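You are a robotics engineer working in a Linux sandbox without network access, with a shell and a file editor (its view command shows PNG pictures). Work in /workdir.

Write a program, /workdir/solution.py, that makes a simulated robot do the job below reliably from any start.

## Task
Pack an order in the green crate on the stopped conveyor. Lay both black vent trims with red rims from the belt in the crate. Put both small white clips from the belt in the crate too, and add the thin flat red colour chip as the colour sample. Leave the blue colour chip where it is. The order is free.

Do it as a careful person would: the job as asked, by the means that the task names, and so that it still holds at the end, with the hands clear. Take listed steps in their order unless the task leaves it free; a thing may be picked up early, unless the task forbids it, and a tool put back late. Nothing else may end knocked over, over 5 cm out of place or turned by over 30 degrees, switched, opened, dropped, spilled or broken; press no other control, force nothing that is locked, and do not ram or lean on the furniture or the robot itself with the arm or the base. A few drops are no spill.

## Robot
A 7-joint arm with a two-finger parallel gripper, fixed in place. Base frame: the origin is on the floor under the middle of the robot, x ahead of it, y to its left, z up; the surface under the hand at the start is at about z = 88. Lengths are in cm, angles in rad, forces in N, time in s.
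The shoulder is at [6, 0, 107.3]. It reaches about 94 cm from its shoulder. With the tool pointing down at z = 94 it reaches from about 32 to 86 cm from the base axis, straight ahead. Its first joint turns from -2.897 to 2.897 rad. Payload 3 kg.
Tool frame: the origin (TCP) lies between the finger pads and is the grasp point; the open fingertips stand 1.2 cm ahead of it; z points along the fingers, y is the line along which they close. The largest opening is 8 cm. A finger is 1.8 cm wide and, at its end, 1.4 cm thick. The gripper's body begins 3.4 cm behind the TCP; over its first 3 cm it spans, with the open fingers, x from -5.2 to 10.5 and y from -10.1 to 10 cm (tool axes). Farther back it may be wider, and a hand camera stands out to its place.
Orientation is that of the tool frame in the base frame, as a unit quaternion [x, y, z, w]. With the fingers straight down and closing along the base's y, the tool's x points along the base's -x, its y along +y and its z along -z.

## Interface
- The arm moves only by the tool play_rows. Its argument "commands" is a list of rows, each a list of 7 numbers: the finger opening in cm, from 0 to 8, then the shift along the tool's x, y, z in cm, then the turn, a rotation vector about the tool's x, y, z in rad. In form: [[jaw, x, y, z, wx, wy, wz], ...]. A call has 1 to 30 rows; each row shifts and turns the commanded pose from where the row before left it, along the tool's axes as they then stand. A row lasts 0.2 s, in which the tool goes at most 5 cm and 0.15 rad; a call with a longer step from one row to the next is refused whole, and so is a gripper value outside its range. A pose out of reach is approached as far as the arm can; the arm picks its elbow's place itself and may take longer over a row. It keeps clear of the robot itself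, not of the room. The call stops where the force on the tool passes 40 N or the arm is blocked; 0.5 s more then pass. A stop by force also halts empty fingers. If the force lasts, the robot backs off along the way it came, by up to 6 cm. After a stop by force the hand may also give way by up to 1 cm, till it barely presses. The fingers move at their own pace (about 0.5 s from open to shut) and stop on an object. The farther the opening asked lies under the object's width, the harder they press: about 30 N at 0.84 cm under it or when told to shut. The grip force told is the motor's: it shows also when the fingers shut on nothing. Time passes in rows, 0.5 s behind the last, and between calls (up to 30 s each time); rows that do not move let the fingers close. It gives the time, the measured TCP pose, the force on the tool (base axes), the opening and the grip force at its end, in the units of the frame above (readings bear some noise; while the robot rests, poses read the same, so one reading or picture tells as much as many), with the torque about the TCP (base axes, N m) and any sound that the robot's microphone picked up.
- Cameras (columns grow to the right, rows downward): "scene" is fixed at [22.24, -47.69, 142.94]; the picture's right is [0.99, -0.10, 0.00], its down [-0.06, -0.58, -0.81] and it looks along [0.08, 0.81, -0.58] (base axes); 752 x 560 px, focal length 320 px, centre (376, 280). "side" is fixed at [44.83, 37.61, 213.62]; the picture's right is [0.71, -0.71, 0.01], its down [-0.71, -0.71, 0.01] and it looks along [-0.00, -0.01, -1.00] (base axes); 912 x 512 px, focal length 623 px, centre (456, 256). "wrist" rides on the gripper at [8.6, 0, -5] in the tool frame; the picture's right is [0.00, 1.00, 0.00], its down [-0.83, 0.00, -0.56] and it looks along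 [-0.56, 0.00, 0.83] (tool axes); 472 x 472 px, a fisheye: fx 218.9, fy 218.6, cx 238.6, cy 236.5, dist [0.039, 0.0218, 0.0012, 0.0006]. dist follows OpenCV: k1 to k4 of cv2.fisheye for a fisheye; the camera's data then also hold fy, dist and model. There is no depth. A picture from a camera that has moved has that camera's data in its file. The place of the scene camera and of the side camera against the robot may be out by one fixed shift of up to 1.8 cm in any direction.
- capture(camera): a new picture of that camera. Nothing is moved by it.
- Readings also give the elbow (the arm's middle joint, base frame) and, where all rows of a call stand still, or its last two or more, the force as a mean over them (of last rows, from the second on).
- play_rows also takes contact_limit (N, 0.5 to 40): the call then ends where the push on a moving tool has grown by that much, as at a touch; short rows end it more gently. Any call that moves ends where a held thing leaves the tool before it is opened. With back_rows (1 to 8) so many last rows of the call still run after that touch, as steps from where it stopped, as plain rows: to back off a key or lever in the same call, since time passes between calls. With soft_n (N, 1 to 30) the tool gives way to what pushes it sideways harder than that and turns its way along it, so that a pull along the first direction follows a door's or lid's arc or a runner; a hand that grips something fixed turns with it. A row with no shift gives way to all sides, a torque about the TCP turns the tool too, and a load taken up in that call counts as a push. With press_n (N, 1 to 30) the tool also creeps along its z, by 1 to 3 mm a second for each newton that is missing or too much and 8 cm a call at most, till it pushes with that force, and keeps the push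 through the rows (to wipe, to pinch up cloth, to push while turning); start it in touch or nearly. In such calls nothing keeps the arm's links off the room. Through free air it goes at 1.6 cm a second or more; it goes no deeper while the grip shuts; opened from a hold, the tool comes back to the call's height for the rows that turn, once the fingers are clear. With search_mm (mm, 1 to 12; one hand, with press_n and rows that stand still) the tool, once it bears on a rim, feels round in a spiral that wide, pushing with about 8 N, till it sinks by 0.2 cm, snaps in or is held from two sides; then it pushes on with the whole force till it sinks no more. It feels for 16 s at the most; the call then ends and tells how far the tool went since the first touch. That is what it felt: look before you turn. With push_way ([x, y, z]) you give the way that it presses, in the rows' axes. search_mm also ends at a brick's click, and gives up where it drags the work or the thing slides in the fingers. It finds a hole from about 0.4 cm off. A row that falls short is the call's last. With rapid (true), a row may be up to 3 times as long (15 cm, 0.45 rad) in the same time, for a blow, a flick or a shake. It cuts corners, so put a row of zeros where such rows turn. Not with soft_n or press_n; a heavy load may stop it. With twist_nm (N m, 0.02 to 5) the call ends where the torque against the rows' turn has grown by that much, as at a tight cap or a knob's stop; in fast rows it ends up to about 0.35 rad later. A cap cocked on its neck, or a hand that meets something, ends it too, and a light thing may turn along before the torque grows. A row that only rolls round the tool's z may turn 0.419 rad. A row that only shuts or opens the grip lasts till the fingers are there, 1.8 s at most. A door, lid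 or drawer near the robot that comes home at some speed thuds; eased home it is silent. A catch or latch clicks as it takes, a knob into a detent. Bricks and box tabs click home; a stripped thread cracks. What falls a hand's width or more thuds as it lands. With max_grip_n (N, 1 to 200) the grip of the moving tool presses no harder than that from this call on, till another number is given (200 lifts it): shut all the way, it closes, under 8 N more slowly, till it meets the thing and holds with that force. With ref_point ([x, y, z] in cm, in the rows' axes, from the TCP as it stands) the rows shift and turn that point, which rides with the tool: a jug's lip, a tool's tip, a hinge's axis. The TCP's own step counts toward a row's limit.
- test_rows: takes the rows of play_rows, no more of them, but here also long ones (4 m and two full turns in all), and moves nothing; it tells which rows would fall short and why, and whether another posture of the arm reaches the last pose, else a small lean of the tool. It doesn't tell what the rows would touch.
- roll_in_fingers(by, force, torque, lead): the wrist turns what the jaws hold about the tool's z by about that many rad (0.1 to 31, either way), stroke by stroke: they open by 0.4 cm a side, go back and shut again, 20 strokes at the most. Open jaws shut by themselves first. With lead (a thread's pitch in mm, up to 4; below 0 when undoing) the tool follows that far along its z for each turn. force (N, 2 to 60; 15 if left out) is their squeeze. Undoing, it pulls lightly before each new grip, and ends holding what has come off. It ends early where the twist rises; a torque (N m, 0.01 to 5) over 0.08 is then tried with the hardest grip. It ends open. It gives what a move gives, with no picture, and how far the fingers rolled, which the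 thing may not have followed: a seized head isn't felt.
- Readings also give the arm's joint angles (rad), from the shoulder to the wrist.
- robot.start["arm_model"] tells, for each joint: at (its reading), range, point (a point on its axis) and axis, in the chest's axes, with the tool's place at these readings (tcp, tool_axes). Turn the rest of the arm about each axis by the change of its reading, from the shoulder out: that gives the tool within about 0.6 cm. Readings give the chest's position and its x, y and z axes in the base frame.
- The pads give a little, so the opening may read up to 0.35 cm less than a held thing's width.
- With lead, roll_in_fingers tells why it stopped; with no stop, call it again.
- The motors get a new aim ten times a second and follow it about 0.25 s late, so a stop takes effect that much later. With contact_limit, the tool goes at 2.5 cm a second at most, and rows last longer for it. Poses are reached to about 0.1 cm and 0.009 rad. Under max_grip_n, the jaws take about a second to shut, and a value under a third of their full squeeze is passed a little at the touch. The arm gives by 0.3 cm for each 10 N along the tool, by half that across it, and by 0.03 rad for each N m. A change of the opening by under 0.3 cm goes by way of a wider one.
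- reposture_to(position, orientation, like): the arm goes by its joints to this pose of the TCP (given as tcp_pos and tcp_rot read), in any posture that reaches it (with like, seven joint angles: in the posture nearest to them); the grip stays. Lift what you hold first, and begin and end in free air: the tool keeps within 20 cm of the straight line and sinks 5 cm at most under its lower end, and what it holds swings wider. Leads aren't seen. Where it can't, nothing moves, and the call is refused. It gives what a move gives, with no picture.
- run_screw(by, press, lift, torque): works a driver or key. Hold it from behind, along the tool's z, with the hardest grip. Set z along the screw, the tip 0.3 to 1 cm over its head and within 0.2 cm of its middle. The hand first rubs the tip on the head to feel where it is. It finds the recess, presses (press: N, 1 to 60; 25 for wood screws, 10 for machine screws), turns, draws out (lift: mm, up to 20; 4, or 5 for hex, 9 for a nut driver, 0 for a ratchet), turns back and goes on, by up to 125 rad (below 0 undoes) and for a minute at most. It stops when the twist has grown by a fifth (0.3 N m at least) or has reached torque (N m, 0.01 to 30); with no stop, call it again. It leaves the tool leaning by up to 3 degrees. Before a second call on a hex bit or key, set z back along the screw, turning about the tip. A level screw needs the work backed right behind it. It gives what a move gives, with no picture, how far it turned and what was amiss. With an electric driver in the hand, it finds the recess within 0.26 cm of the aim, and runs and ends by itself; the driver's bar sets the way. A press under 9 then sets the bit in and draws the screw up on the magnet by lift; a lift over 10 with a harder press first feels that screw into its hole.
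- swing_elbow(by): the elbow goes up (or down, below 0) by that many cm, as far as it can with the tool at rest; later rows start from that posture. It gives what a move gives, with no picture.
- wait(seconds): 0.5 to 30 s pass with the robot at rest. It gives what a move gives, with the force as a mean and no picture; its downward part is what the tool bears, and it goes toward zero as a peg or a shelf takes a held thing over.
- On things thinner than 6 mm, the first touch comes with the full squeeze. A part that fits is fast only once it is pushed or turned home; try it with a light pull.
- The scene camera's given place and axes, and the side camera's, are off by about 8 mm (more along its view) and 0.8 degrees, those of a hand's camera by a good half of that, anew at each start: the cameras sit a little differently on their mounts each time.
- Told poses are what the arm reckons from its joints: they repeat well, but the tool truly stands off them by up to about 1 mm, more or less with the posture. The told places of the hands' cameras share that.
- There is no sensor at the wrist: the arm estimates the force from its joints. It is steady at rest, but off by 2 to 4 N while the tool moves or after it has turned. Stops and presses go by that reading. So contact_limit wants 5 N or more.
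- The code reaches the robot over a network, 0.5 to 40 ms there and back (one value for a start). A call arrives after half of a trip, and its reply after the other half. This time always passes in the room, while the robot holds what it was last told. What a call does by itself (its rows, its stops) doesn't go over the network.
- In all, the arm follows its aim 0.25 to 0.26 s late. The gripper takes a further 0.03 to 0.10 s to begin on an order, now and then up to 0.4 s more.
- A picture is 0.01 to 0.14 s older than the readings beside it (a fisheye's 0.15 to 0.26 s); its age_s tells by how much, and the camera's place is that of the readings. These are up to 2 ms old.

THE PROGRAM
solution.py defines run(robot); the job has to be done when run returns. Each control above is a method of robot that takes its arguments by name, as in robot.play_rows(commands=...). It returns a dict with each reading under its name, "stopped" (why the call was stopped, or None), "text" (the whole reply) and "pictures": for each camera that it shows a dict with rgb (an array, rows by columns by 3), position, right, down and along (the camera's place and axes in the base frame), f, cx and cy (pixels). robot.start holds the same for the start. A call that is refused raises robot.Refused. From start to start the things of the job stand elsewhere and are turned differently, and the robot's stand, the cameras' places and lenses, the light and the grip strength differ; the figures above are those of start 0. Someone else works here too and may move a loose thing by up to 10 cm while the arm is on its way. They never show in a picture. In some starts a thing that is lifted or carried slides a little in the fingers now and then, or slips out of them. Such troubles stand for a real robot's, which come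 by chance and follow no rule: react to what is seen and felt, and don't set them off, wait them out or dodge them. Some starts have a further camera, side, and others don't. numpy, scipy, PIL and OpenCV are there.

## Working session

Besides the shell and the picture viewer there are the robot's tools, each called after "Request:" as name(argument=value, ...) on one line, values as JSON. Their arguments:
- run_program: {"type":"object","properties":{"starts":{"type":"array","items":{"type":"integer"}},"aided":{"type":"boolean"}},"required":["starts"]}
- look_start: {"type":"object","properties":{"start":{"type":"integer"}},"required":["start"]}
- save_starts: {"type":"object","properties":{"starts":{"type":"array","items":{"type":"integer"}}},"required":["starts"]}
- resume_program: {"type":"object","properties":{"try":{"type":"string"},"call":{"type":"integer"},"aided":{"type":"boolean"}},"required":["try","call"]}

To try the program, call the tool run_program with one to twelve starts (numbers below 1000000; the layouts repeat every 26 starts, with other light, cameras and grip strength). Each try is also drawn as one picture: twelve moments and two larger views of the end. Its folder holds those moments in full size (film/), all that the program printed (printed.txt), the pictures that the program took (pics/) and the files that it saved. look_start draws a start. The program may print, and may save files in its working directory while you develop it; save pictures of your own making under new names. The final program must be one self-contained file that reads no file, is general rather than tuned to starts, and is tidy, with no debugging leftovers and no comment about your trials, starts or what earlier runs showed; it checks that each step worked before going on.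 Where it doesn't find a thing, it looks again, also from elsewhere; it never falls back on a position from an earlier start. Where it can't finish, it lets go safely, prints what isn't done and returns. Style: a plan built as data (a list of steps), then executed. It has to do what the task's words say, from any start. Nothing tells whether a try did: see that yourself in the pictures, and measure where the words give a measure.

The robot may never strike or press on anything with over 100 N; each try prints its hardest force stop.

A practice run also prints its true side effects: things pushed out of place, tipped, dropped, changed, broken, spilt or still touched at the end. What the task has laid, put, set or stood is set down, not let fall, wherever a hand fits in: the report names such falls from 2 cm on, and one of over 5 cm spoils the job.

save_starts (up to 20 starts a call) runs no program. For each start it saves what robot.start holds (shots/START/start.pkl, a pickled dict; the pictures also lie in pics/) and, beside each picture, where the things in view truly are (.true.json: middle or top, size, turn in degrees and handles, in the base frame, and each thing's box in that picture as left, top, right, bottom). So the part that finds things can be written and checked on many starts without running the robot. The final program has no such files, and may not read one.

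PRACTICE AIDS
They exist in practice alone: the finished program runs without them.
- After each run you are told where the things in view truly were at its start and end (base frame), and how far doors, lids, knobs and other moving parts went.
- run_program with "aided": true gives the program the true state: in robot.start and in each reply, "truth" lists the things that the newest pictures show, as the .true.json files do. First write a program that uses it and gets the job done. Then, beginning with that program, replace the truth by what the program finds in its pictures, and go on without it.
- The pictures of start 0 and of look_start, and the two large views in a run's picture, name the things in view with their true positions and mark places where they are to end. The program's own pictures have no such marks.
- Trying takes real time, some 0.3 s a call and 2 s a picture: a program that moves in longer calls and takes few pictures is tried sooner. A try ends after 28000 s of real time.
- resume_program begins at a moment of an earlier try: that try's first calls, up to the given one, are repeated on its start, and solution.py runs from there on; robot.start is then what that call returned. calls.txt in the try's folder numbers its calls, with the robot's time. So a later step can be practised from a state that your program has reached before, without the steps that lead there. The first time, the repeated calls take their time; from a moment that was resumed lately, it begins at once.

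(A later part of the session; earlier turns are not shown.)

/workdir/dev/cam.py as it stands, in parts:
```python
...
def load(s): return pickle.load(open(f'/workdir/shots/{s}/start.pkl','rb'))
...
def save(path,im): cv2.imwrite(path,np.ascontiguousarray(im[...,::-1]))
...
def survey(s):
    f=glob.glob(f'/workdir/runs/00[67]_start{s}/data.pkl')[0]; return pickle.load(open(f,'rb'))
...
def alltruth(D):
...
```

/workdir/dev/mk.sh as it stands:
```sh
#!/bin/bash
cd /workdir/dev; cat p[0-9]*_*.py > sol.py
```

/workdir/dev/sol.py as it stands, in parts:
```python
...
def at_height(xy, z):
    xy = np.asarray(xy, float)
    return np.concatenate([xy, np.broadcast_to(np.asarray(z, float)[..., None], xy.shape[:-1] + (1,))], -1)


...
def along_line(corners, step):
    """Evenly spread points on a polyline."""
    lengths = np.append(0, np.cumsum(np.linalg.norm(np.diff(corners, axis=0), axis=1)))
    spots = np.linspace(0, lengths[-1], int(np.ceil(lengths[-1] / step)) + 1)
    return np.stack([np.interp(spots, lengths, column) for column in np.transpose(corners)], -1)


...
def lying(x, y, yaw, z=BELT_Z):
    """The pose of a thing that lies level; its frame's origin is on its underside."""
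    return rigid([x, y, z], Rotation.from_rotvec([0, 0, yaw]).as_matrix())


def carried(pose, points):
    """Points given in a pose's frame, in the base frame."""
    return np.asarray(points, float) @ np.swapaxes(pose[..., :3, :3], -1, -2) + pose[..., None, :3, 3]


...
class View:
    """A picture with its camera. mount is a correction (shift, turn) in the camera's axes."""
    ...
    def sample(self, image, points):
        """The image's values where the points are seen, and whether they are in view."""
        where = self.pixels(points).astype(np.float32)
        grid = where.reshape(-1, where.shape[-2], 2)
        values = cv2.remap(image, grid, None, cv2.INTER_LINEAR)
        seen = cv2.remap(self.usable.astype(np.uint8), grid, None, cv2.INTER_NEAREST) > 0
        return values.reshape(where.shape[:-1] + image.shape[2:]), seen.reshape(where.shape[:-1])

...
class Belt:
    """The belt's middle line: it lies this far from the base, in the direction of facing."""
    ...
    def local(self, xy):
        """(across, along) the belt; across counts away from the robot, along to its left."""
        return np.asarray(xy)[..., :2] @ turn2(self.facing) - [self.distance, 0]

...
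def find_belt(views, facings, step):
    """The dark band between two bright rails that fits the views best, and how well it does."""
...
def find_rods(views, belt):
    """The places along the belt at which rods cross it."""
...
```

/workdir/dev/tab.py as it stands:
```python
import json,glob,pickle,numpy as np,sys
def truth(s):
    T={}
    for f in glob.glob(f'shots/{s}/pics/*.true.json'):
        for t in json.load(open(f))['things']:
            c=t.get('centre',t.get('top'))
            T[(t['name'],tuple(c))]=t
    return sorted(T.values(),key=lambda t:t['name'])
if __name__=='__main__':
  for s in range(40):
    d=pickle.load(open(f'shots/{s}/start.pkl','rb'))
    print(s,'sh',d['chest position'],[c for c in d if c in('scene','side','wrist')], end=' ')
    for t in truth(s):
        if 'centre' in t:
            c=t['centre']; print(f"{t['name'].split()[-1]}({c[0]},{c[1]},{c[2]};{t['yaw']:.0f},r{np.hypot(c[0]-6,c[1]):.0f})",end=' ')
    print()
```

View /workdir/start0/pics/000_scene.png

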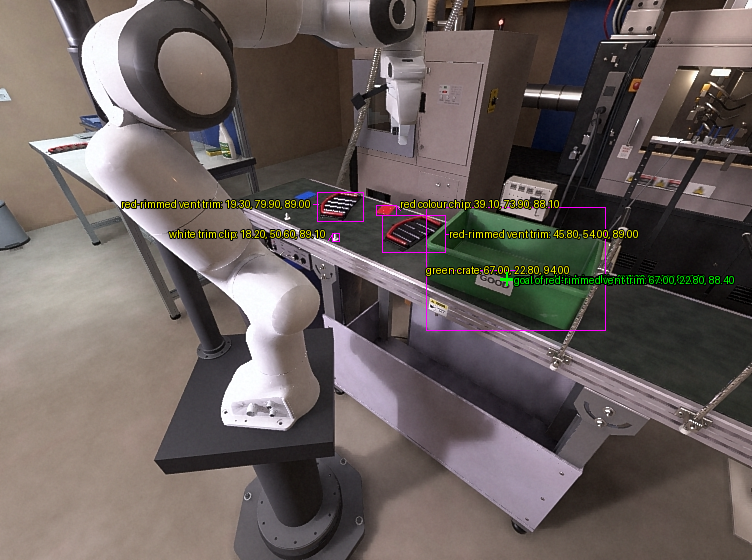

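```bash
cd /workdir; python3 -c "
import cv2,numpy as np
ims=[]
for s in [4,8,15,20,6,12]:
    a=cv2.imread(f'shots/{s}/pics/000_scene.png'); ims.append(a)
im=np.vstack([np.hstack(ims[:2]),np.hstack(ims[2:4]),np.hstack(ims[4:])])
cv2.imwrite('pics/hard.png',im)
ims=[]
for s in [4,8,15,20,6,12]:
    a=cv2.imread(f'shots/{s}/pics/000_side.png'); ims.append(a)
im=np.vstack([np.hstack(ims[:2]),np.hstack(ims[2:4]),np.hstack(ims[4:])])
cv2.imwrite('pics/hard2.png',im)
"
```

```text
(no output)
```

View /workdir/pics/hard.png

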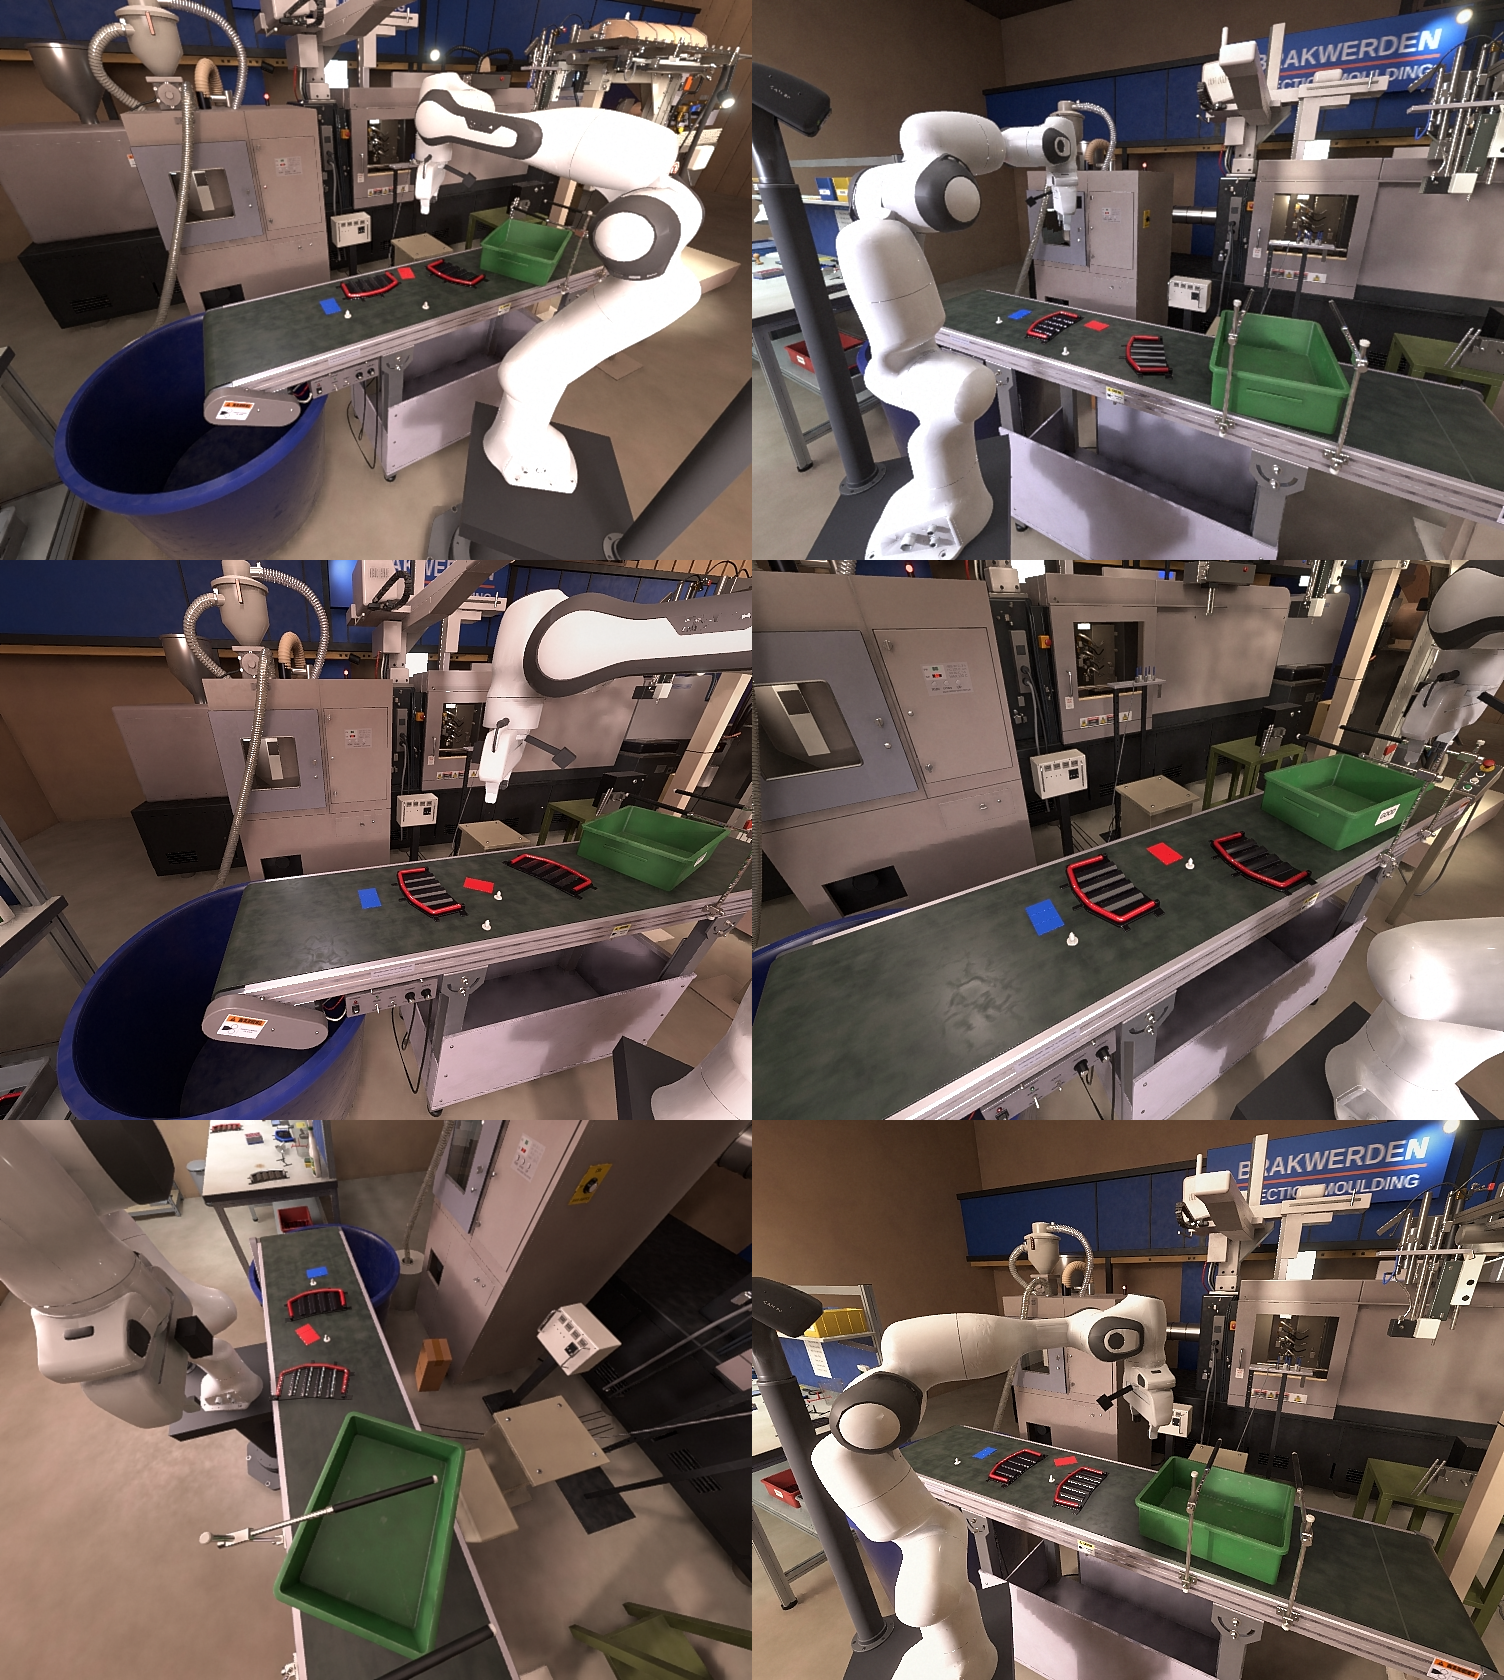

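View /workdir/pics/hard2.png

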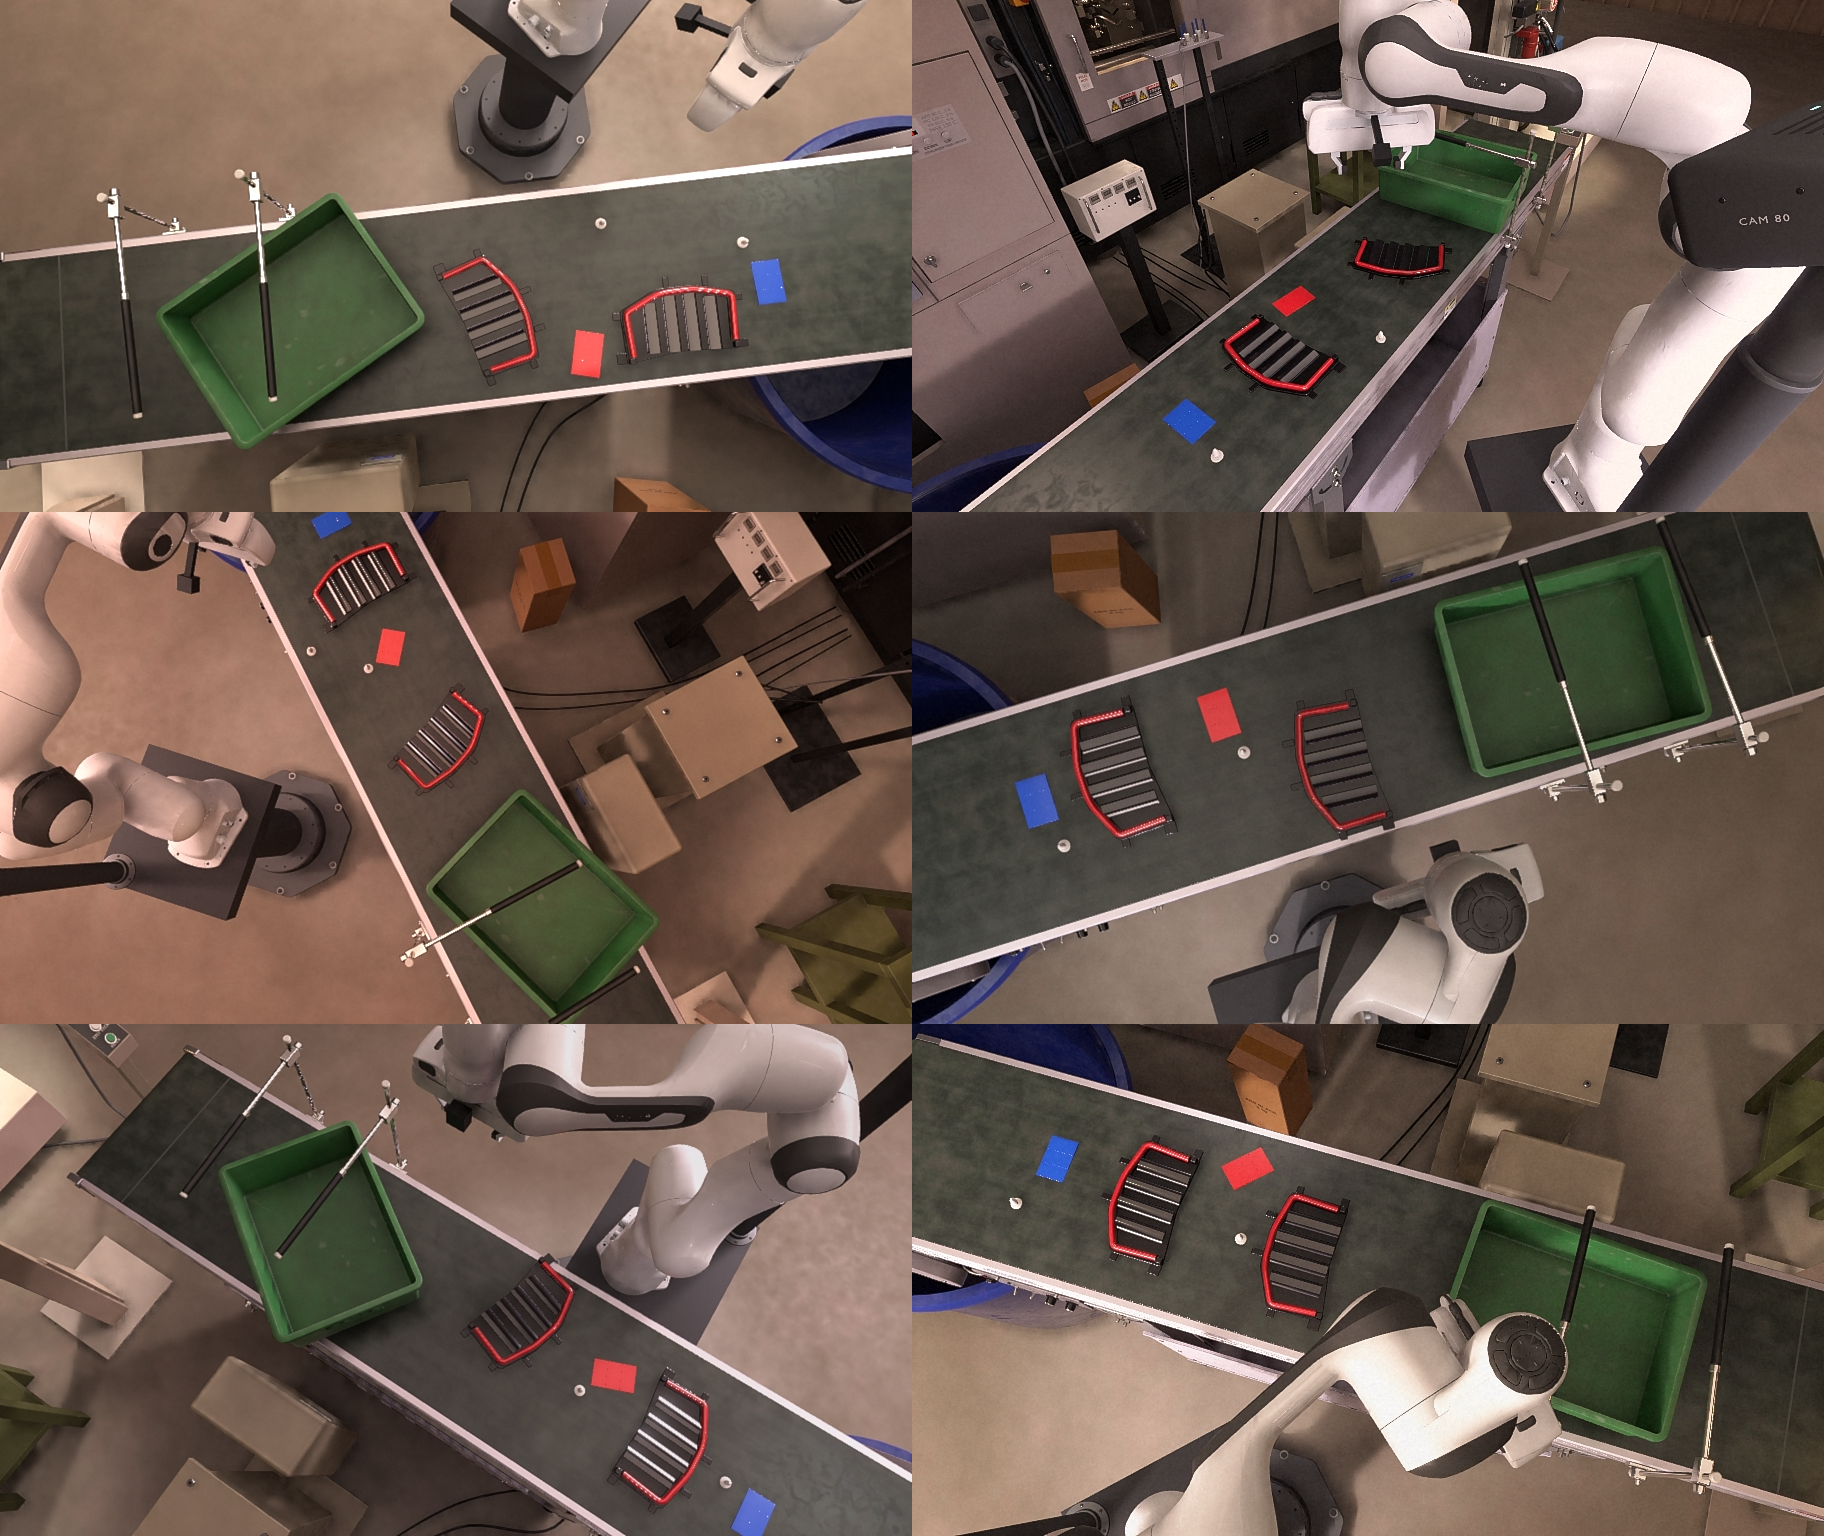

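```bash
cd /workdir; cat dev/t_find.py | head -60; cat dev/t_cal.py | head -40; python3 -c "
import sys; sys.path.insert(0,'dev')
from tab import *
from cam import *
for s in range(26):
    print(s,[ (t['name'],t.get('centre',t.get('top')),t.get('size'),t.get('yaw')) for t in truth(s) if 'crate' not in t['name'] and 'trim' not in t['name'] and 'chip' not in t['name']])
D=survey(52)
print(D[0].keys()); print(D[0]['truth'])
" | cut -c1-900
```

```text
from sol import *
import cam, pickle, time
np.set_printoptions(precision=2,suppress=True,linewidth=200)
cal=pickle.load(open('cal.pkl','rb')); lay={}
for s in cam.SURV:
    D=cam.survey(s); V=[View(d['pic'],cal[s][2]) for d in D]; T=cam.alltruth(D); belt=Belt(*cal[s][:2])
    t0=time.time(); E=[]
    for v in V:
        for p in find_trims(v,belt):
            t=min([t for t in T if 'vent' in t['name']],key=lambda t:np.linalg.norm(p[:2,3]-t['centre'][:2]))
            E.append([*((p[:2,3]-t['centre'][:2])@p[:2,:2]),np.degrees(wrap(yaw_of(p)-np.radians(t['yaw'])))])
    E=np.array(E); t1=time.time()
    c,sides=fit_crate(V[:5],belt); t=[t for t in T if 'crate' in t['name']][0]; t2=time.time()
    rods=find_rods(V[:5],belt)
    print(s,s%26,'trim',len(E),E.mean(0),np.abs(E).max(0),'crate',c[:2,3]-t['centre'][:2],'%.1f'%np.degrees(wrap(yaw_of(c)-np.radians(t['yaw']),np.pi)),sides,'at',belt.local(t['centre']),'%.0f'%np.degrees(wrap(yaw_of(c)-belt.facing-np.pi/2,np.pi)),'rods',np.array(rods).ravel(),'%.1f %.1f'%(t1-t0,t2-t1))
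from sol import *
import cam, pickle, time
np.set_printoptions(precision=2,suppress=True,linewidth=200)
out={}
for s in cam.SURV:
    t0=time.time()
    D=cam.survey(s); V=[View(d['pic']) for d in D]; T=cam.alltruth(D)
    belt,sc=find_belt(V[:5],np.radians(np.arange(-100,100,1.5)),0.5)
    mount,mis=fit_mount(V,belt)
    belt,sc=find_belt(V[:5],belt.facing+np.radians(np.arange(-2,2.01,.2)),0.25)
    errs=[]
    for col,nm in ((RED,'red colour'),(BLUE,'blue')):
        t=[t for t in T if nm in t['name']]
        if not t: continue
        errs.append(np.array([chip_pose(v.on_plane(o,88.15))[:2]-t[0]['centre'][:2] for v in V for o in chip_outlines(v,col,belt)]).reshape(-1,2))
    print(s,'belt %.1f %.2f %.2f'%(np.degrees(belt.facing),belt.distance,sc),'mount',mount[:3],np.degrees(mount[3:]),'mis %.2f'%mis,[len(e) for e in errs],'err',errs[0].mean(0),'max %.2f'%max(np.abs(e).max() for e in errs if len(e)),'%.1fs'%(time.time()-t0))
    out[s]=(belt.facing,belt.distance,mount)
pickle.dump(out,open('cal.pkl','wb'))
0 []
1 []
2 []
3 []
4 []
5 []
6 []
7 []
8 []
9 []
10 []
11 []
12 []
13 []
14 []
15 []
16 []
17 []
18 []
19 []
20 []
21 []
22 []
23 []
24 []
25 []
dict_keys(['tag', 'pic', 'p', 'R', 'q', 'truth'])
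[{'name': 'white trim clip', 'centre': [18.2, 50.6, 89.1], 'size': [2.2, 2.2, 2.3], 'yaw': 109.0, 'tilt': 0, 'foot_top_z': [88.0, 90.3]}, {'name': 'green crate', 'centre': [67.0, 22.8, 94.0], 'size': [40.0, 30.0, 12.0], 'yaw': -41.0, 'tilt': 0, 'foot_top_z': [88.0, 100.0]}, {'name': 'white trim clip', 'centre': [-0.1, 69.2, 89.1], 'size': [2.2, 2.2, 2.3], 'yaw': -31.0, 'tilt': 0, 'foot_top_z': [88.0, 90.3]}, {'name': 'red colour chip', 'centre': [39.1, 73.9, 88.1], 'size': [5.5, 8.5, 0.3], 'yaw': -30.0, 'tilt': 0, 'foot_top_z': [88.0, 88.3]}, {'name': 'red-rimmed vent trim', 'centre': [19.3, 79.9, 89.0], 'size': [16.6, 26.0, 2.0], 'yaw': -25.0, 'tilt': 0, 'foot_top_z': [88.0, 90.0]}, {'name': 'good crate', 'top': [67.0, 22.8, 88.4], 'size': [36.5, 26.5], 'yaw': -41.0}, {'name': 'red-rimmed vent trim', 'centre': [45.8, 54.0, 89.0], 'size': [16.6, 26.0, 2.0], 'yaw': -55.0, 'tilt': 0, 'foot
```

```bash
cd /workdir
python3 -c "
import sys; sys.path.insert(0,'dev')
from cam import *
import numpy as np
np.set_printoptions(precision=2,suppress=True,linewidth=160)
for s in [52,56,58,60]:
    for d in survey(s): print(s,d['p'],d['q'])
"
```

```text
52 [ 69.07 -10.03 129.02] [ 0.12  0.39 -0.42  1.    0.16  1.77 -0.07]
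52 [ 64.33  15.6  129.06] [ 0.43  0.22 -0.2   1.22  0.04  1.71 -0.02]
52 [ 42.22  36.29 129.08] [ 0.69 -0.12  0.09  1.64  0.01  1.62 -0.  ]
52 [ 23.24  56.47 128.98] [ 1.05  0.15  0.25  1.32 -0.04  1.67  0.02]
52 [ -1.78  63.55 128.97] [ 1.38  0.41  0.47  0.97 -0.19  1.8   0.08]
52 [ 34.66  63.92 110.02] [ 0.99  0.49  0.22  1.32 -0.11  1.34  0.06]
52 [ 34.61  63.83 105.02] [ 1.13  0.5   0.03  1.42 -0.02  1.22  1.48]
52 [ 34.69  63.87 104.01] [ 0.95  0.52  0.25  1.44 -0.13  1.21  0.08]
52 [ 34.63  63.88 103.97] [ 0.79  0.55  0.47  1.43 -0.25  1.22 -1.44]
52 [ 34.57  63.9  107.97] [ 0.66  0.57  0.67  1.36 -0.36  1.33 -2.63]
56 [ -4.1 -63.4 129. ] [-1.24  0.48 -0.8   0.95  0.35  1.82 -0.16]
56 [ 21.68 -58.4  129.05] [-0.79  0.26 -0.65  1.22  0.15  1.72 -0.08]
56 [ 42.23 -36.29 129.04] [-0.41 -0.13 -0.35  1.64 -0.04  1.62  0.04]
56 [ 62.44 -17.27 128.9 ] [-0.18  0.15 -0.13  1.31  0.02  1.68 -0.02]
56 [ 69.51   7.86 128.97] [ 0.08  0.38  0.07  0.97 -0.03  1.79  0.01]
56 [ 48.47 -55.64 110.03] [-0.67  0.5  -0.34  1.32  0.16  1.34 -0.09]
56 [ 48.46 -55.65 105.04] [-0.51  0.56 -0.55  1.41  0.3   1.26  1.31]
56 [ 48.54 -55.59 103.97] [-0.67  0.52 -0.33  1.45  0.17  1.2  -0.09]
56 [ 48.55 -55.62 103.98] [-0.84  0.5  -0.09  1.45  0.05  1.19 -1.59]
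56 [ 48.49 -55.61 107.96] [-0.98  0.49  0.08  1.36 -0.04  1.29 -2.8 ]
58 [ 36.26 -43.24 128.93] [-0.69 -0.07 -0.25  1.59 -0.02  1.62  0.01]
58 [ 38.5  -19.62 129.07] [-0.53 -0.52 -0.01  2.02 -0.    1.65  0.  ]
58 [ 44.01  -0.68 129.03] [-0.29 -0.53  0.19  2.02  0.1   1.64 -0.1 ]
58 [ 39.84  17.26 129.01] [-0.09 -0.58  0.38  2.02  0.2   1.67 -0.21]
58 [ 37.43  38.94 129.12] [ 0.03 -0.22  0.74  1.68  0.15  1.62 -0.12]
58 [ 46.79  10.03 109.98] [-0.22 -0.45  0.41  2.42  0.19  1.15 -0.16]
58 [ 46.7   10.08 105.03] [-0.48 -0.47  0.68  2.5   0.34  1.04  1.2 ]
58 [ 46.72  10.06 103.96] [-0.23 -0.39  0.46  2.53  0.2   0.97 -0.15]
58 [ 46.76  10.05 104.02] [ 0.04 -0.36  0.2   2.52  0.08  0.97 -1.63]
58 [ 46.81  10.1  107.96] [ 0.21 -0.39  0.03  2.46  0.01  1.08 -2.83]
60 [ 69.16 -10.   129.03] [ 0.2   0.41 -0.55  0.98  0.21  1.79 -0.1 ]
60 [ 64.93  15.83 128.99] [ 0.58  0.25 -0.39  1.2   0.1   1.71 -0.05]
60 [ 42.49  36.56 128.99] [ 0.87 -0.1  -0.08  1.63 -0.01  1.62  0.01]
60 [ 23.41  57.07 129.06] [ 1.1   0.18  0.2   1.27 -0.04  1.69  0.02]
60 [ -1.75  63.55 128.97] [ 1.48  0.39  0.32  0.99 -0.12  1.78  0.06]
60 [ 49.8   54.67 110.03] [ 0.91  0.48 -0.01  1.32  0.01  1.34 -0.01]
60 [ 49.69  54.66 105.  ] [ 1.08  0.51 -0.24  1.43  0.12  1.22  1.4 ]
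60 [ 49.76  54.66 103.99] [ 0.9   0.5   0.    1.44 -0.    1.2   0.  ]
60 [ 49.76  54.66 104.04] [ 0.74  0.52  0.2   1.43 -0.11  1.21 -1.51]
60 [ 49.69  54.67 107.92] [ 0.59  0.52  0.41  1.36 -0.21  1.3  -2.71]
```

```bash
cd /workdir/dev; ./mk.sh; cat > t_lay.py <<'E'
from sol import *
import cam, pickle, os
os.chdir('/workdir')
from tab import truth
np.set_printoptions(precision=1,suppress=True,linewidth=200)
cal=pickle.load(open('dev/cal.pkl','rb')); out={}
for L in range(26):
    d=cam.load(L); V=[View(p) for k,p in d['pictures'].items()]
    s=[s for s in cam.SURV if s%26==L]
    if s: belt=Belt(*cal[s[0]][:2]); W=[View(x['pic'],cal[s[0]][2]) for x in cam.survey(s[0])][:5]
    else:
        belt,_=find_belt(V,np.radians([-45,0,45]),0.25); W=[]
    belt=Belt(np.round(belt.facing/(np.pi/4))*np.pi/4,belt.distance)
    T=[t for t in truth(L) if 'centre' in t]
    c=[t for t in T if 'crate' in t['name']][0]
    print(L,'%.0f %.1f'%(np.degrees(belt.facing),belt.distance),belt.local(c['centre']),'wr',np.array(find_rods(W,belt)).ravel() if W else '',[np.round(np.array(find_rods([v],belt)).ravel(),2) for v in V if v.fisheye is None])
    out[L]=(belt.facing,belt.distance,T)
pickle.dump(out,open('dev/lay.pkl','wb'))
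E
python3 t_lay.py
```

```text
0 45 65.8 [ -2.3 -31.3] wr [-51.6   0.2 -74.2   0.1] [array([], dtype=float64), array([-53.7,   0.2])]
1 0 60.8 [  1.5 -36.3] wr [-74.2   0.1 -51.7   0.1] [array([-51.4,   0.3, -74.5,   0.2]), array([], dtype=float64)]
2 -0 55.8 [ -5.2 -50.3] wr [-56.6   0.2 -79.    0.2] [array([], dtype=float64), array([-55.9,   0.3])]
3 0 65.8 [  2.5 -14.3] wr [] [array([78.6,  0.1, -8.2,  0.1]), array([], dtype=float64)]
4 -45 65.8 [ -0.3 -60.1] wr [] [array([78.4,  0.2]), array([-60.8,   0.3])]
5 0 56.0 [ -3.8 -17.5] wr [-56.7   0.2 -79.2   0.1] [array([], dtype=float64), array([-57.7,   0.2])]
6 0 40.8 [  2.6 -58.2] wr [-56.8   0.2] [array([-56.5,   0.3,  42. ,   0.1]), array([-58. ,   0.2])]
7 45 60.8 [ -0.9 -49.7] wr [] [array([-60.6,   0.2]), array([-61.2,   0.2, -83.7,   0.1])]
8 45 65.8 [ -0.1 -59.4] wr [-51.6   0.3] [array([], dtype=float64), array([-55.1,   0.1])]
9 45 56.0 [ -0.2 -53.2] wr [-61.6   0.2 -84.    0.1] [array([-46.5,   0.1]), array([-61.1,   0.1, -83.6,   0.1])]
10 45 55.8 [  0.7 -53.2] wr [-51.6   0.2 -74.2   0.1] [array([-54.7,   0.2]), array([-52.3,   0.3, -75.2,   0.1])]
11 45 65.8 [  1.2 -34. ] wr [] [array([], dtype=float64), array([-57.2,   0.2])]
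12 45 61.0 [ -2.1 -49.4] wr [-46.8   0.3 -69.5   0.1] [array([-47. ,   0.3]), array([-46.4,   0.3])]
13 45 60.8 [  0.8 -35.4] wr [] [array([-81.7,   0.1]), array([-56.8,   0.1])]
14 45 60.8 [  0.2 -41. ] wr [-56.6   0.2 -78.9   0.1] [array([], dtype=float64), array([-57.5,   0.1])]
15 -45 60.8 [  4.2 -51.8] wr [-46.7   0.3 -69.4   0.2] [array([], dtype=float64), array([-47.3,   0.3, -69.8,   0.1])]
16 0 55.8 [ -2. -25.] wr  [array([], dtype=float64), array([], dtype=float64)]
17 0 60.8 [  3.3 -49.7] wr [-46.4   0.3 -69.    0.2] [array([], dtype=float64), array([], dtype=float64)]
18 45 55.8 [ -2.3 -49.5] wr [-51.7   0.2 -74.4   0.1] [array([], dtype=float64), array([-52.5,   0.3])]
19 45 55.8 [ -1.7 -51.5] wr [-56.6   0.3 -79.1   0.1] [array([-76.3,   0.1]), array([-58.1,   0.2])]
20 0 55.8 [ -2.2 -57.6] wr [-51.6   0.2] [array([], dtype=float64), array([-50.1,   0.3])]
21 45 61.5 [ -3.2 -30.1] wr  [array([], dtype=float64), array([-57.5,   0.2])]
22 45 65.8 [ -3.4 -52.9] wr [-51.8   0.2] [array([], dtype=float64), array([-52.3,   0.2])]
23 45 60.8 [ -5.  -44.6] wr [-84.8   0.1] [array([-59.9,   0.3]), array([-64.4,   0.2])]
24 0 60.0 [  0.3 -22. ] wr  [array([-56.7,   0.2]), array([-57.7,   0.2])]
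25 0 60.5 [  2.4 -38.4] wr  [array([], dtype=float64), array([68.8,  0.1])]
```

```bash
cd /workdir/dev; cat > t_v.py <<'E'
from sol import *
import cam, pickle
cal=pickle.load(open('cal.pkl','rb'))
acc=0;wt=0
res=0.05
g=np.stack(np.meshgrid(np.arange(-15,15,res),-np.arange(-11,11,res)),-1)[...,::-1]  # x up, y right
ims=[]
for s in cam.SURV:
    D=cam.survey(s); T=cam.alltruth(D)
    for d in D[5:]:
        v=View(d['pic'],cal[s][2])
        for t in T:
            if 'vent' not in t['name']: continue
            P=lying(*t['centre'][:2],np.radians(t['yaw']))
            val,seen=v.sample(v.rgb,carried(P,at_height(g,0.5).reshape(-1,3)).reshape(g.shape[:2]+(3,)))
            dist=np.linalg.norm(v.place-t['centre'])
            if seen.mean()>0.85 and dist<28: ims.append((dist,val*seen[...,None]))
ims.sort(key=lambda a:a[0]); print(len(ims))
out=[]
for _,im in ims[:4]:
    im=np.clip((im/255)**0.6*255,0,255).astype(np.uint8).copy()
    for x in range(-10,11,2): cv2.line(im,(0,int((11-x)/res)),(8,int((11-x)/res)),(255,255,0),1); cv2.putText(im,str(x),(10,int((11-x)/res)+4),0,.35,(255,255,0))
    for y in range(-14,15,2): cv2.putText(im,str(y),(int((15+y)/res)-5,12),0,.35,(255,255,0))
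    out.append(im)
cam.save('/workdir/pics/trim_shape.png',np.vstack([np.hstack(out[:2]),np.hstack(out[2:])]))
E
python3 t_v.py
```

```text
13
```

View /workdir/pics/trim_shape.png

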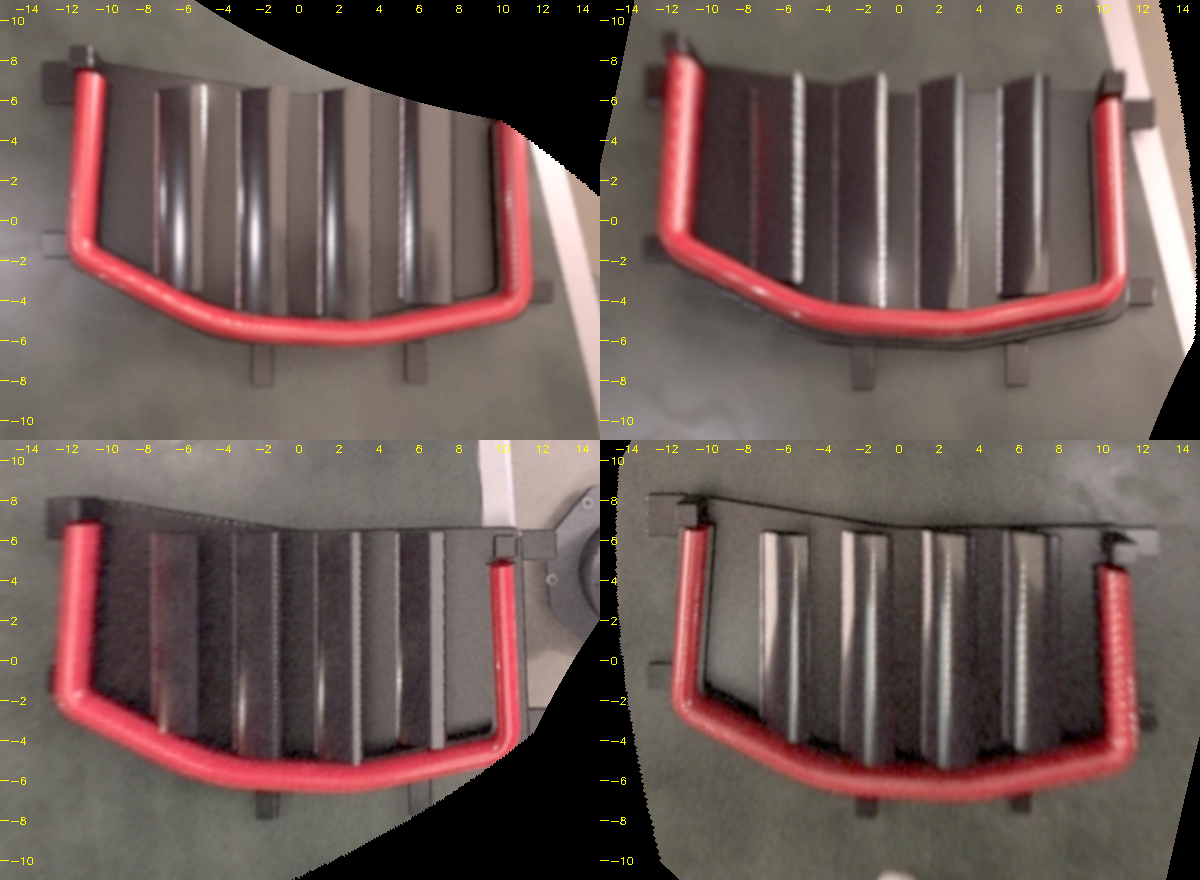

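```bash
cd /workdir/dev; cat > t_v.py <<'E'
from sol import *
import cam, pickle
lay=pickle.load(open('lay.pkl','rb'))
np.set_printoptions(precision=0,suppress=True,linewidth=200)
for s in range(40):
    d=cam.load(s); b=Belt(*lay[s%26][:2])
    print(s,s%26,'dist %.0f'%b.distance,[(k,np.append(b.local(np.array(p['position'])),p['position'][2]),'r%.0f'%np.hypot(p['position'][0]-6,p['position'][1])) for k,p in d['pictures'].items() if k!='wrist'], d['chest position'][2],d['arm_model']['point'][0])
E
python3 t_v.py | sed 's/array//g'
```

```text
0 0 dist 66 [('scene', ([-84., -49., 143.]), 'r50'), ('side', ([ -7.,  -5., 214.]), 'r54')] 107.28 [6.0, 0.0, 0.0]
1 1 dist 61 [('scene', ([-54., -64., 159.]), 'r64'), ('side', ([ 59.,  34., 192.]), 'r119')] 107.3 [6.0, 0.0, 0.0]
2 2 dist 56 [('scene', ([-49.,  63., 144.]), 'r63'), ('side', ([ 28., -27., 203.]), 'r82')] 107.31 [6.0, 0.0, 0.0]
3 3 dist 66 [('scene', ([-59.,  64., 143.]), 'r64'), ('side', ([ 11.,  22., 205.]), 'r74')] 107.3 [6.0, 0.0, 0.0]
4 4 dist 66 [('scene', ([-94.,  60., 159.]), 'r65'), ('side', ([  8., -30., 217.]), 'r78')] 107.28 [6.0, 0.0, 0.0]
5 5 dist 56 [('scene', ([-16.,  49., 142.]), 'r60'), ('side', ([ 21.,   1., 206.]), 'r71')] 107.33 [6.0, 0.0, 0.0]
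6 6 dist 41 [('scene', ([ -0., -64., 158.]), 'r72'), ('side', ([ 27., -10., 215.]), 'r63')] 107.29 [6.0, 0.0, 0.0]
7 7 dist 61 [('scene', ([-101.,  -49.,  159.]), 'r63'), ('side', ([-30., -36., 210.]), 'r41')] 107.31 [6.0, 0.0, 0.0]
8 8 dist 66 [('scene', ([-94., -60., 144.]), 'r65'), ('side', ([-54.,  61., 173.]), 'r65')] 107.29 [6.0, 0.0, 0.0]
9 9 dist 56 [('scene', ([-84., -61., 143.]), 'r65'), ('side', ([ 38., -25., 211.]), 'r93')] 107.33 [6.0, 0.0, 0.0]
10 10 dist 56 [('scene', ([ 19.,  16., 158.]), 'r73'), ('side', ([ 17., -16., 209.]), 'r69')] 107.29 [6.0, 0.0, 0.0]
11 11 dist 66 [('scene', ([-84., -50., 159.]), 'r50'), ('side', ([ 30.,   2., 205.]), 'r92')] 107.31 [6.0, 0.0, 0.0]
12 12 dist 61 [('scene', ([-89., -60., 160.]), 'r65'), ('side', ([-34., -24., 215.]), 'r30')] 107.31 [6.0, 0.0, 0.0]
13 13 dist 61 [('scene', ([ -0.,  29., 158.]), 'r66'), ('side', ([-17.,  -6., 212.]), 'r39')] 107.31 [6.0, 0.0, 0.0]
14 14 dist 61 [('scene', ([-90., -38., 159.]), 'r48'), ('side', ([-18.,  -8., 216.]), 'r39')] 107.31 [6.0, 0.0, 0.0]
15 15 dist 61 [('scene', ([-65.,  63., 143.]), 'r59'), ('side', ([ -6., -32., 218.]), 'r62')] 107.31 [6.0, 0.0, 0.0]
16 16 dist 56 [('scene', ([-49.,  49., 143.]), 'r49'), ('side', ([ 66.,  -3., 179.]), 'r116')] 107.3 [6.0, 0.0, 0.0]
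17 17 dist 61 [('scene', ([-54.,  64., 143.]), 'r64'), ('side', ([ 59.,  39., 188.]), 'r120')] 107.3 [6.0, 0.0, 0.0]
18 18 dist 56 [('scene', ([  7.,   7., 158.]), 'r60'), ('side', ([ 32., -23., 211.]), 'r86')] 107.31 [6.0, 0.0, 0.0]
19 19 dist 56 [('scene', ([  6.,  29., 158.]), 'r66'), ('side', ([ 32., -22., 208.]), 'r85')] 107.3 [6.0, 0.0, 0.0]
20 20 dist 56 [('scene', ([-49.,  49., 143.]), 'r49'), ('side', ([-15., -17., 215.]), 'r39')] 107.29 [6.0, 0.0, 0.0]
21 21 dist 62 [('scene', ([-23.,  31., 158.]), 'r49'), ('side', ([ 12.,   5., 207.]), 'r70')] 107.31 [6.0, 0.0, 0.0]
22 22 dist 66 [('scene', ([-15.,  41., 158.]), 'r65'), ('side', ([ 13.,  -5., 218.]), 'r74')] 107.32 [6.0, 0.0, 0.0]
23 23 dist 61 [('scene', ([-66., -62., 159.]), 'r59'), ('side', ([  3., -12., 213.]), 'r60')] 107.29 [6.0, 0.0, 0.0]
24 24 dist 60 [('scene', ([-37., -49., 158.]), 'r52'), ('side', ([ 25.,   1., 210.]), 'r79')] 107.3 [6.0, 0.0, 0.0]
25 25 dist 60 [('scene', ([-19.,  63., 143.]), 'r72'), ('side', ([ 64.,  54., 172.]), 'r130')] 107.31 [6.0, 0.0, 0.0]
26 0 dist 66 [('scene', ([-82., -72., 144.]), 'r71'), ('side', ([-37., -31., 205.]), 'r36')] 107.31 [6.0, 0.0, 0.0]
27 1 dist 61 [('scene', ([-20., -49., 158.]), 'r60'), ('side', ([-21., -12., 216.]), 'r35')] 107.3 [6.0, 0.0, 0.0]
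28 2 dist 56 [('scene', ([-49.,  63., 144.]), 'r63'), ('side', ([ 15., -27., 207.]), 'r70')] 107.29 [6.0, 0.0, 0.0]
29 3 dist 66 [('scene', ([-42.,  48., 143.]), 'r51'), ('side', ([-19.,  -0., 204.]), 'r40')] 107.3 [6.0, 0.0, 0.0]
30 4 dist 66 [('scene', ([-95.,  60., 159.]), 'r65'), ('side', ([ 30., -15., 211.]), 'r93')] 107.29 [6.0, 0.0, 0.0]
31 5 dist 56 [('scene', ([-33.,  64., 143.]), 'r66'), ('side', ([  8.,  11., 210.]), 'r59')] 107.31 [6.0, 0.0, 0.0]
32 6 dist 41 [('scene', ([-35.,  63., 143.]), 'r63'), ('side', ([-32., -10., 215.]), 'r10')] 107.3 [6.0, 0.0, 0.0]
33 7 dist 61 [('scene', ([-101.,  -48.,  160.]), 'r62'), ('side', ([  2., -17., 215.]), 'r60')] 107.29 [6.0, 0.0, 0.0]
34 8 dist 66 [('scene', ([-94., -60., 159.]), 'r64'), ('side', ([-56., -75., 191.]), 'r71')] 107.3 [6.0, 0.0, 0.0]
35 9 dist 56 [('scene', ([-85., -61., 159.]), 'r65'), ('side', ([ 14., -18., 218.]), 'r67')] 107.3 [6.0, 0.0, 0.0]
36 10 dist 56 [('scene', ([-85., -38., 159.]), 'r48'), ('side', ([ 29., -24., 205.]), 'r83')] 107.29 [6.0, 0.0, 0.0]
37 11 dist 66 [('scene', ([-94., -60., 144.]), 'r64'), ('side', ([-31., -25., 206.]), 'r36')] 107.29 [6.0, 0.0, 0.0]
38 12 dist 61 [('scene', ([ 12.,  17., 158.]), 'r72'), ('side', ([ 16.,  -0., 218.]), 'r73')] 107.31 [6.0, 0.0, 0.0]
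39 13 dist 61 [('scene', ([  2.,   7., 158.]), 'r60'), ('side', ([ 20.,  -2., 209.]), 'r76')] 107.3 [6.0, 0.0, 0.0]
```

```bash
cd /workdir/dev; ls ../runs/006_start57 ../runs/006_start57/pics | head -30; cat > t_v.py <<'E'
from sol import *
import cam, pickle, glob, json
lay=pickle.load(open('lay.pkl','rb'))
np.set_printoptions(precision=0,suppress=True,linewidth=200)
for s in cam.SURV:
    f=glob.glob(f'/workdir/runs/00[67]_start{s}/pics/*scene.json')
    if not f: print(s,'none'); continue
    c=np.array(json.load(open(f[0]))['position']); b=Belt(*lay[s%26][:2])
    D=cam.survey(s); P=np.array([d['p'] for d in D]); P=along_line(P,1.0)
    ax=(P[:,None]+np.arange(0,28,2)[:,None]*[0,0,1]).reshape(-1,3)
    print(s,np.append(b.local(c),c[2]),'%.0f'%np.linalg.norm(ax-c,axis=1).min())
E
python3 t_v.py
```

```text
../runs/006_start57:
calls.txt
data.pkl
film
film.png
pics
printed.txt
solution.py

../runs/006_start57/pics:
000_scene.json
000_scene.png
000_side.json
000_side.png
000_wrist.json
000_wrist.png
006_wrist.json
006_wrist.png
009_wrist.json
009_wrist.png
014_wrist.json
014_wrist.png
017_wrist.json
017_wrist.png
021_wrist.json
021_wrist.png
027_wrist.json
027_wrist.png
033_wrist.json
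033_wrist.png
52 [-81. -73. 160.] 60
53 [-54.  49. 158.] 39
54 [-49.  48. 143.] 39
55 [-58.  50. 143.] 38
56 [-94.  61. 143.] 72
57 [-49.  64. 159.] 41
58 [-35. -64. 158.] 37
59 [-89. -60. 144.] 70
60 [-16.  41. 158.] 4
61 [-72. -73. 159.] 60
62 [ 17.  17. 158.] 20
63 [-72. -62. 159.] 48
64 [-10.  42. 158.] 6
65 [ -1.  29. 158.] 11
66 [  2.   7. 158.] 12
67 [ 12. -17. 158.] 21
69 [-53.  49. 144.] 38
70 [ 17.  17. 158.] 27
71 [-74. -50. 159.] 60
72 [-33.  62. 143.] 26
74 [-16.  41. 142.] 3
75 [ 13.  17. 158.] 20
```

```bash
cd /workdir; python3 -c "
import cv2,numpy as np
ims=[cv2.resize(cv2.imread(f'shots/{s}/pics/000_side.png'),None,fx=.75,fy=.75) for s in [5,25,16,31,24,27]]
im=np.vstack([np.hstack(ims[:2]),np.hstack(ims[2:4]),np.hstack(ims[4:])])
cv2.imwrite('pics/hard2.png',im)
"
```

```text
(no output)
```

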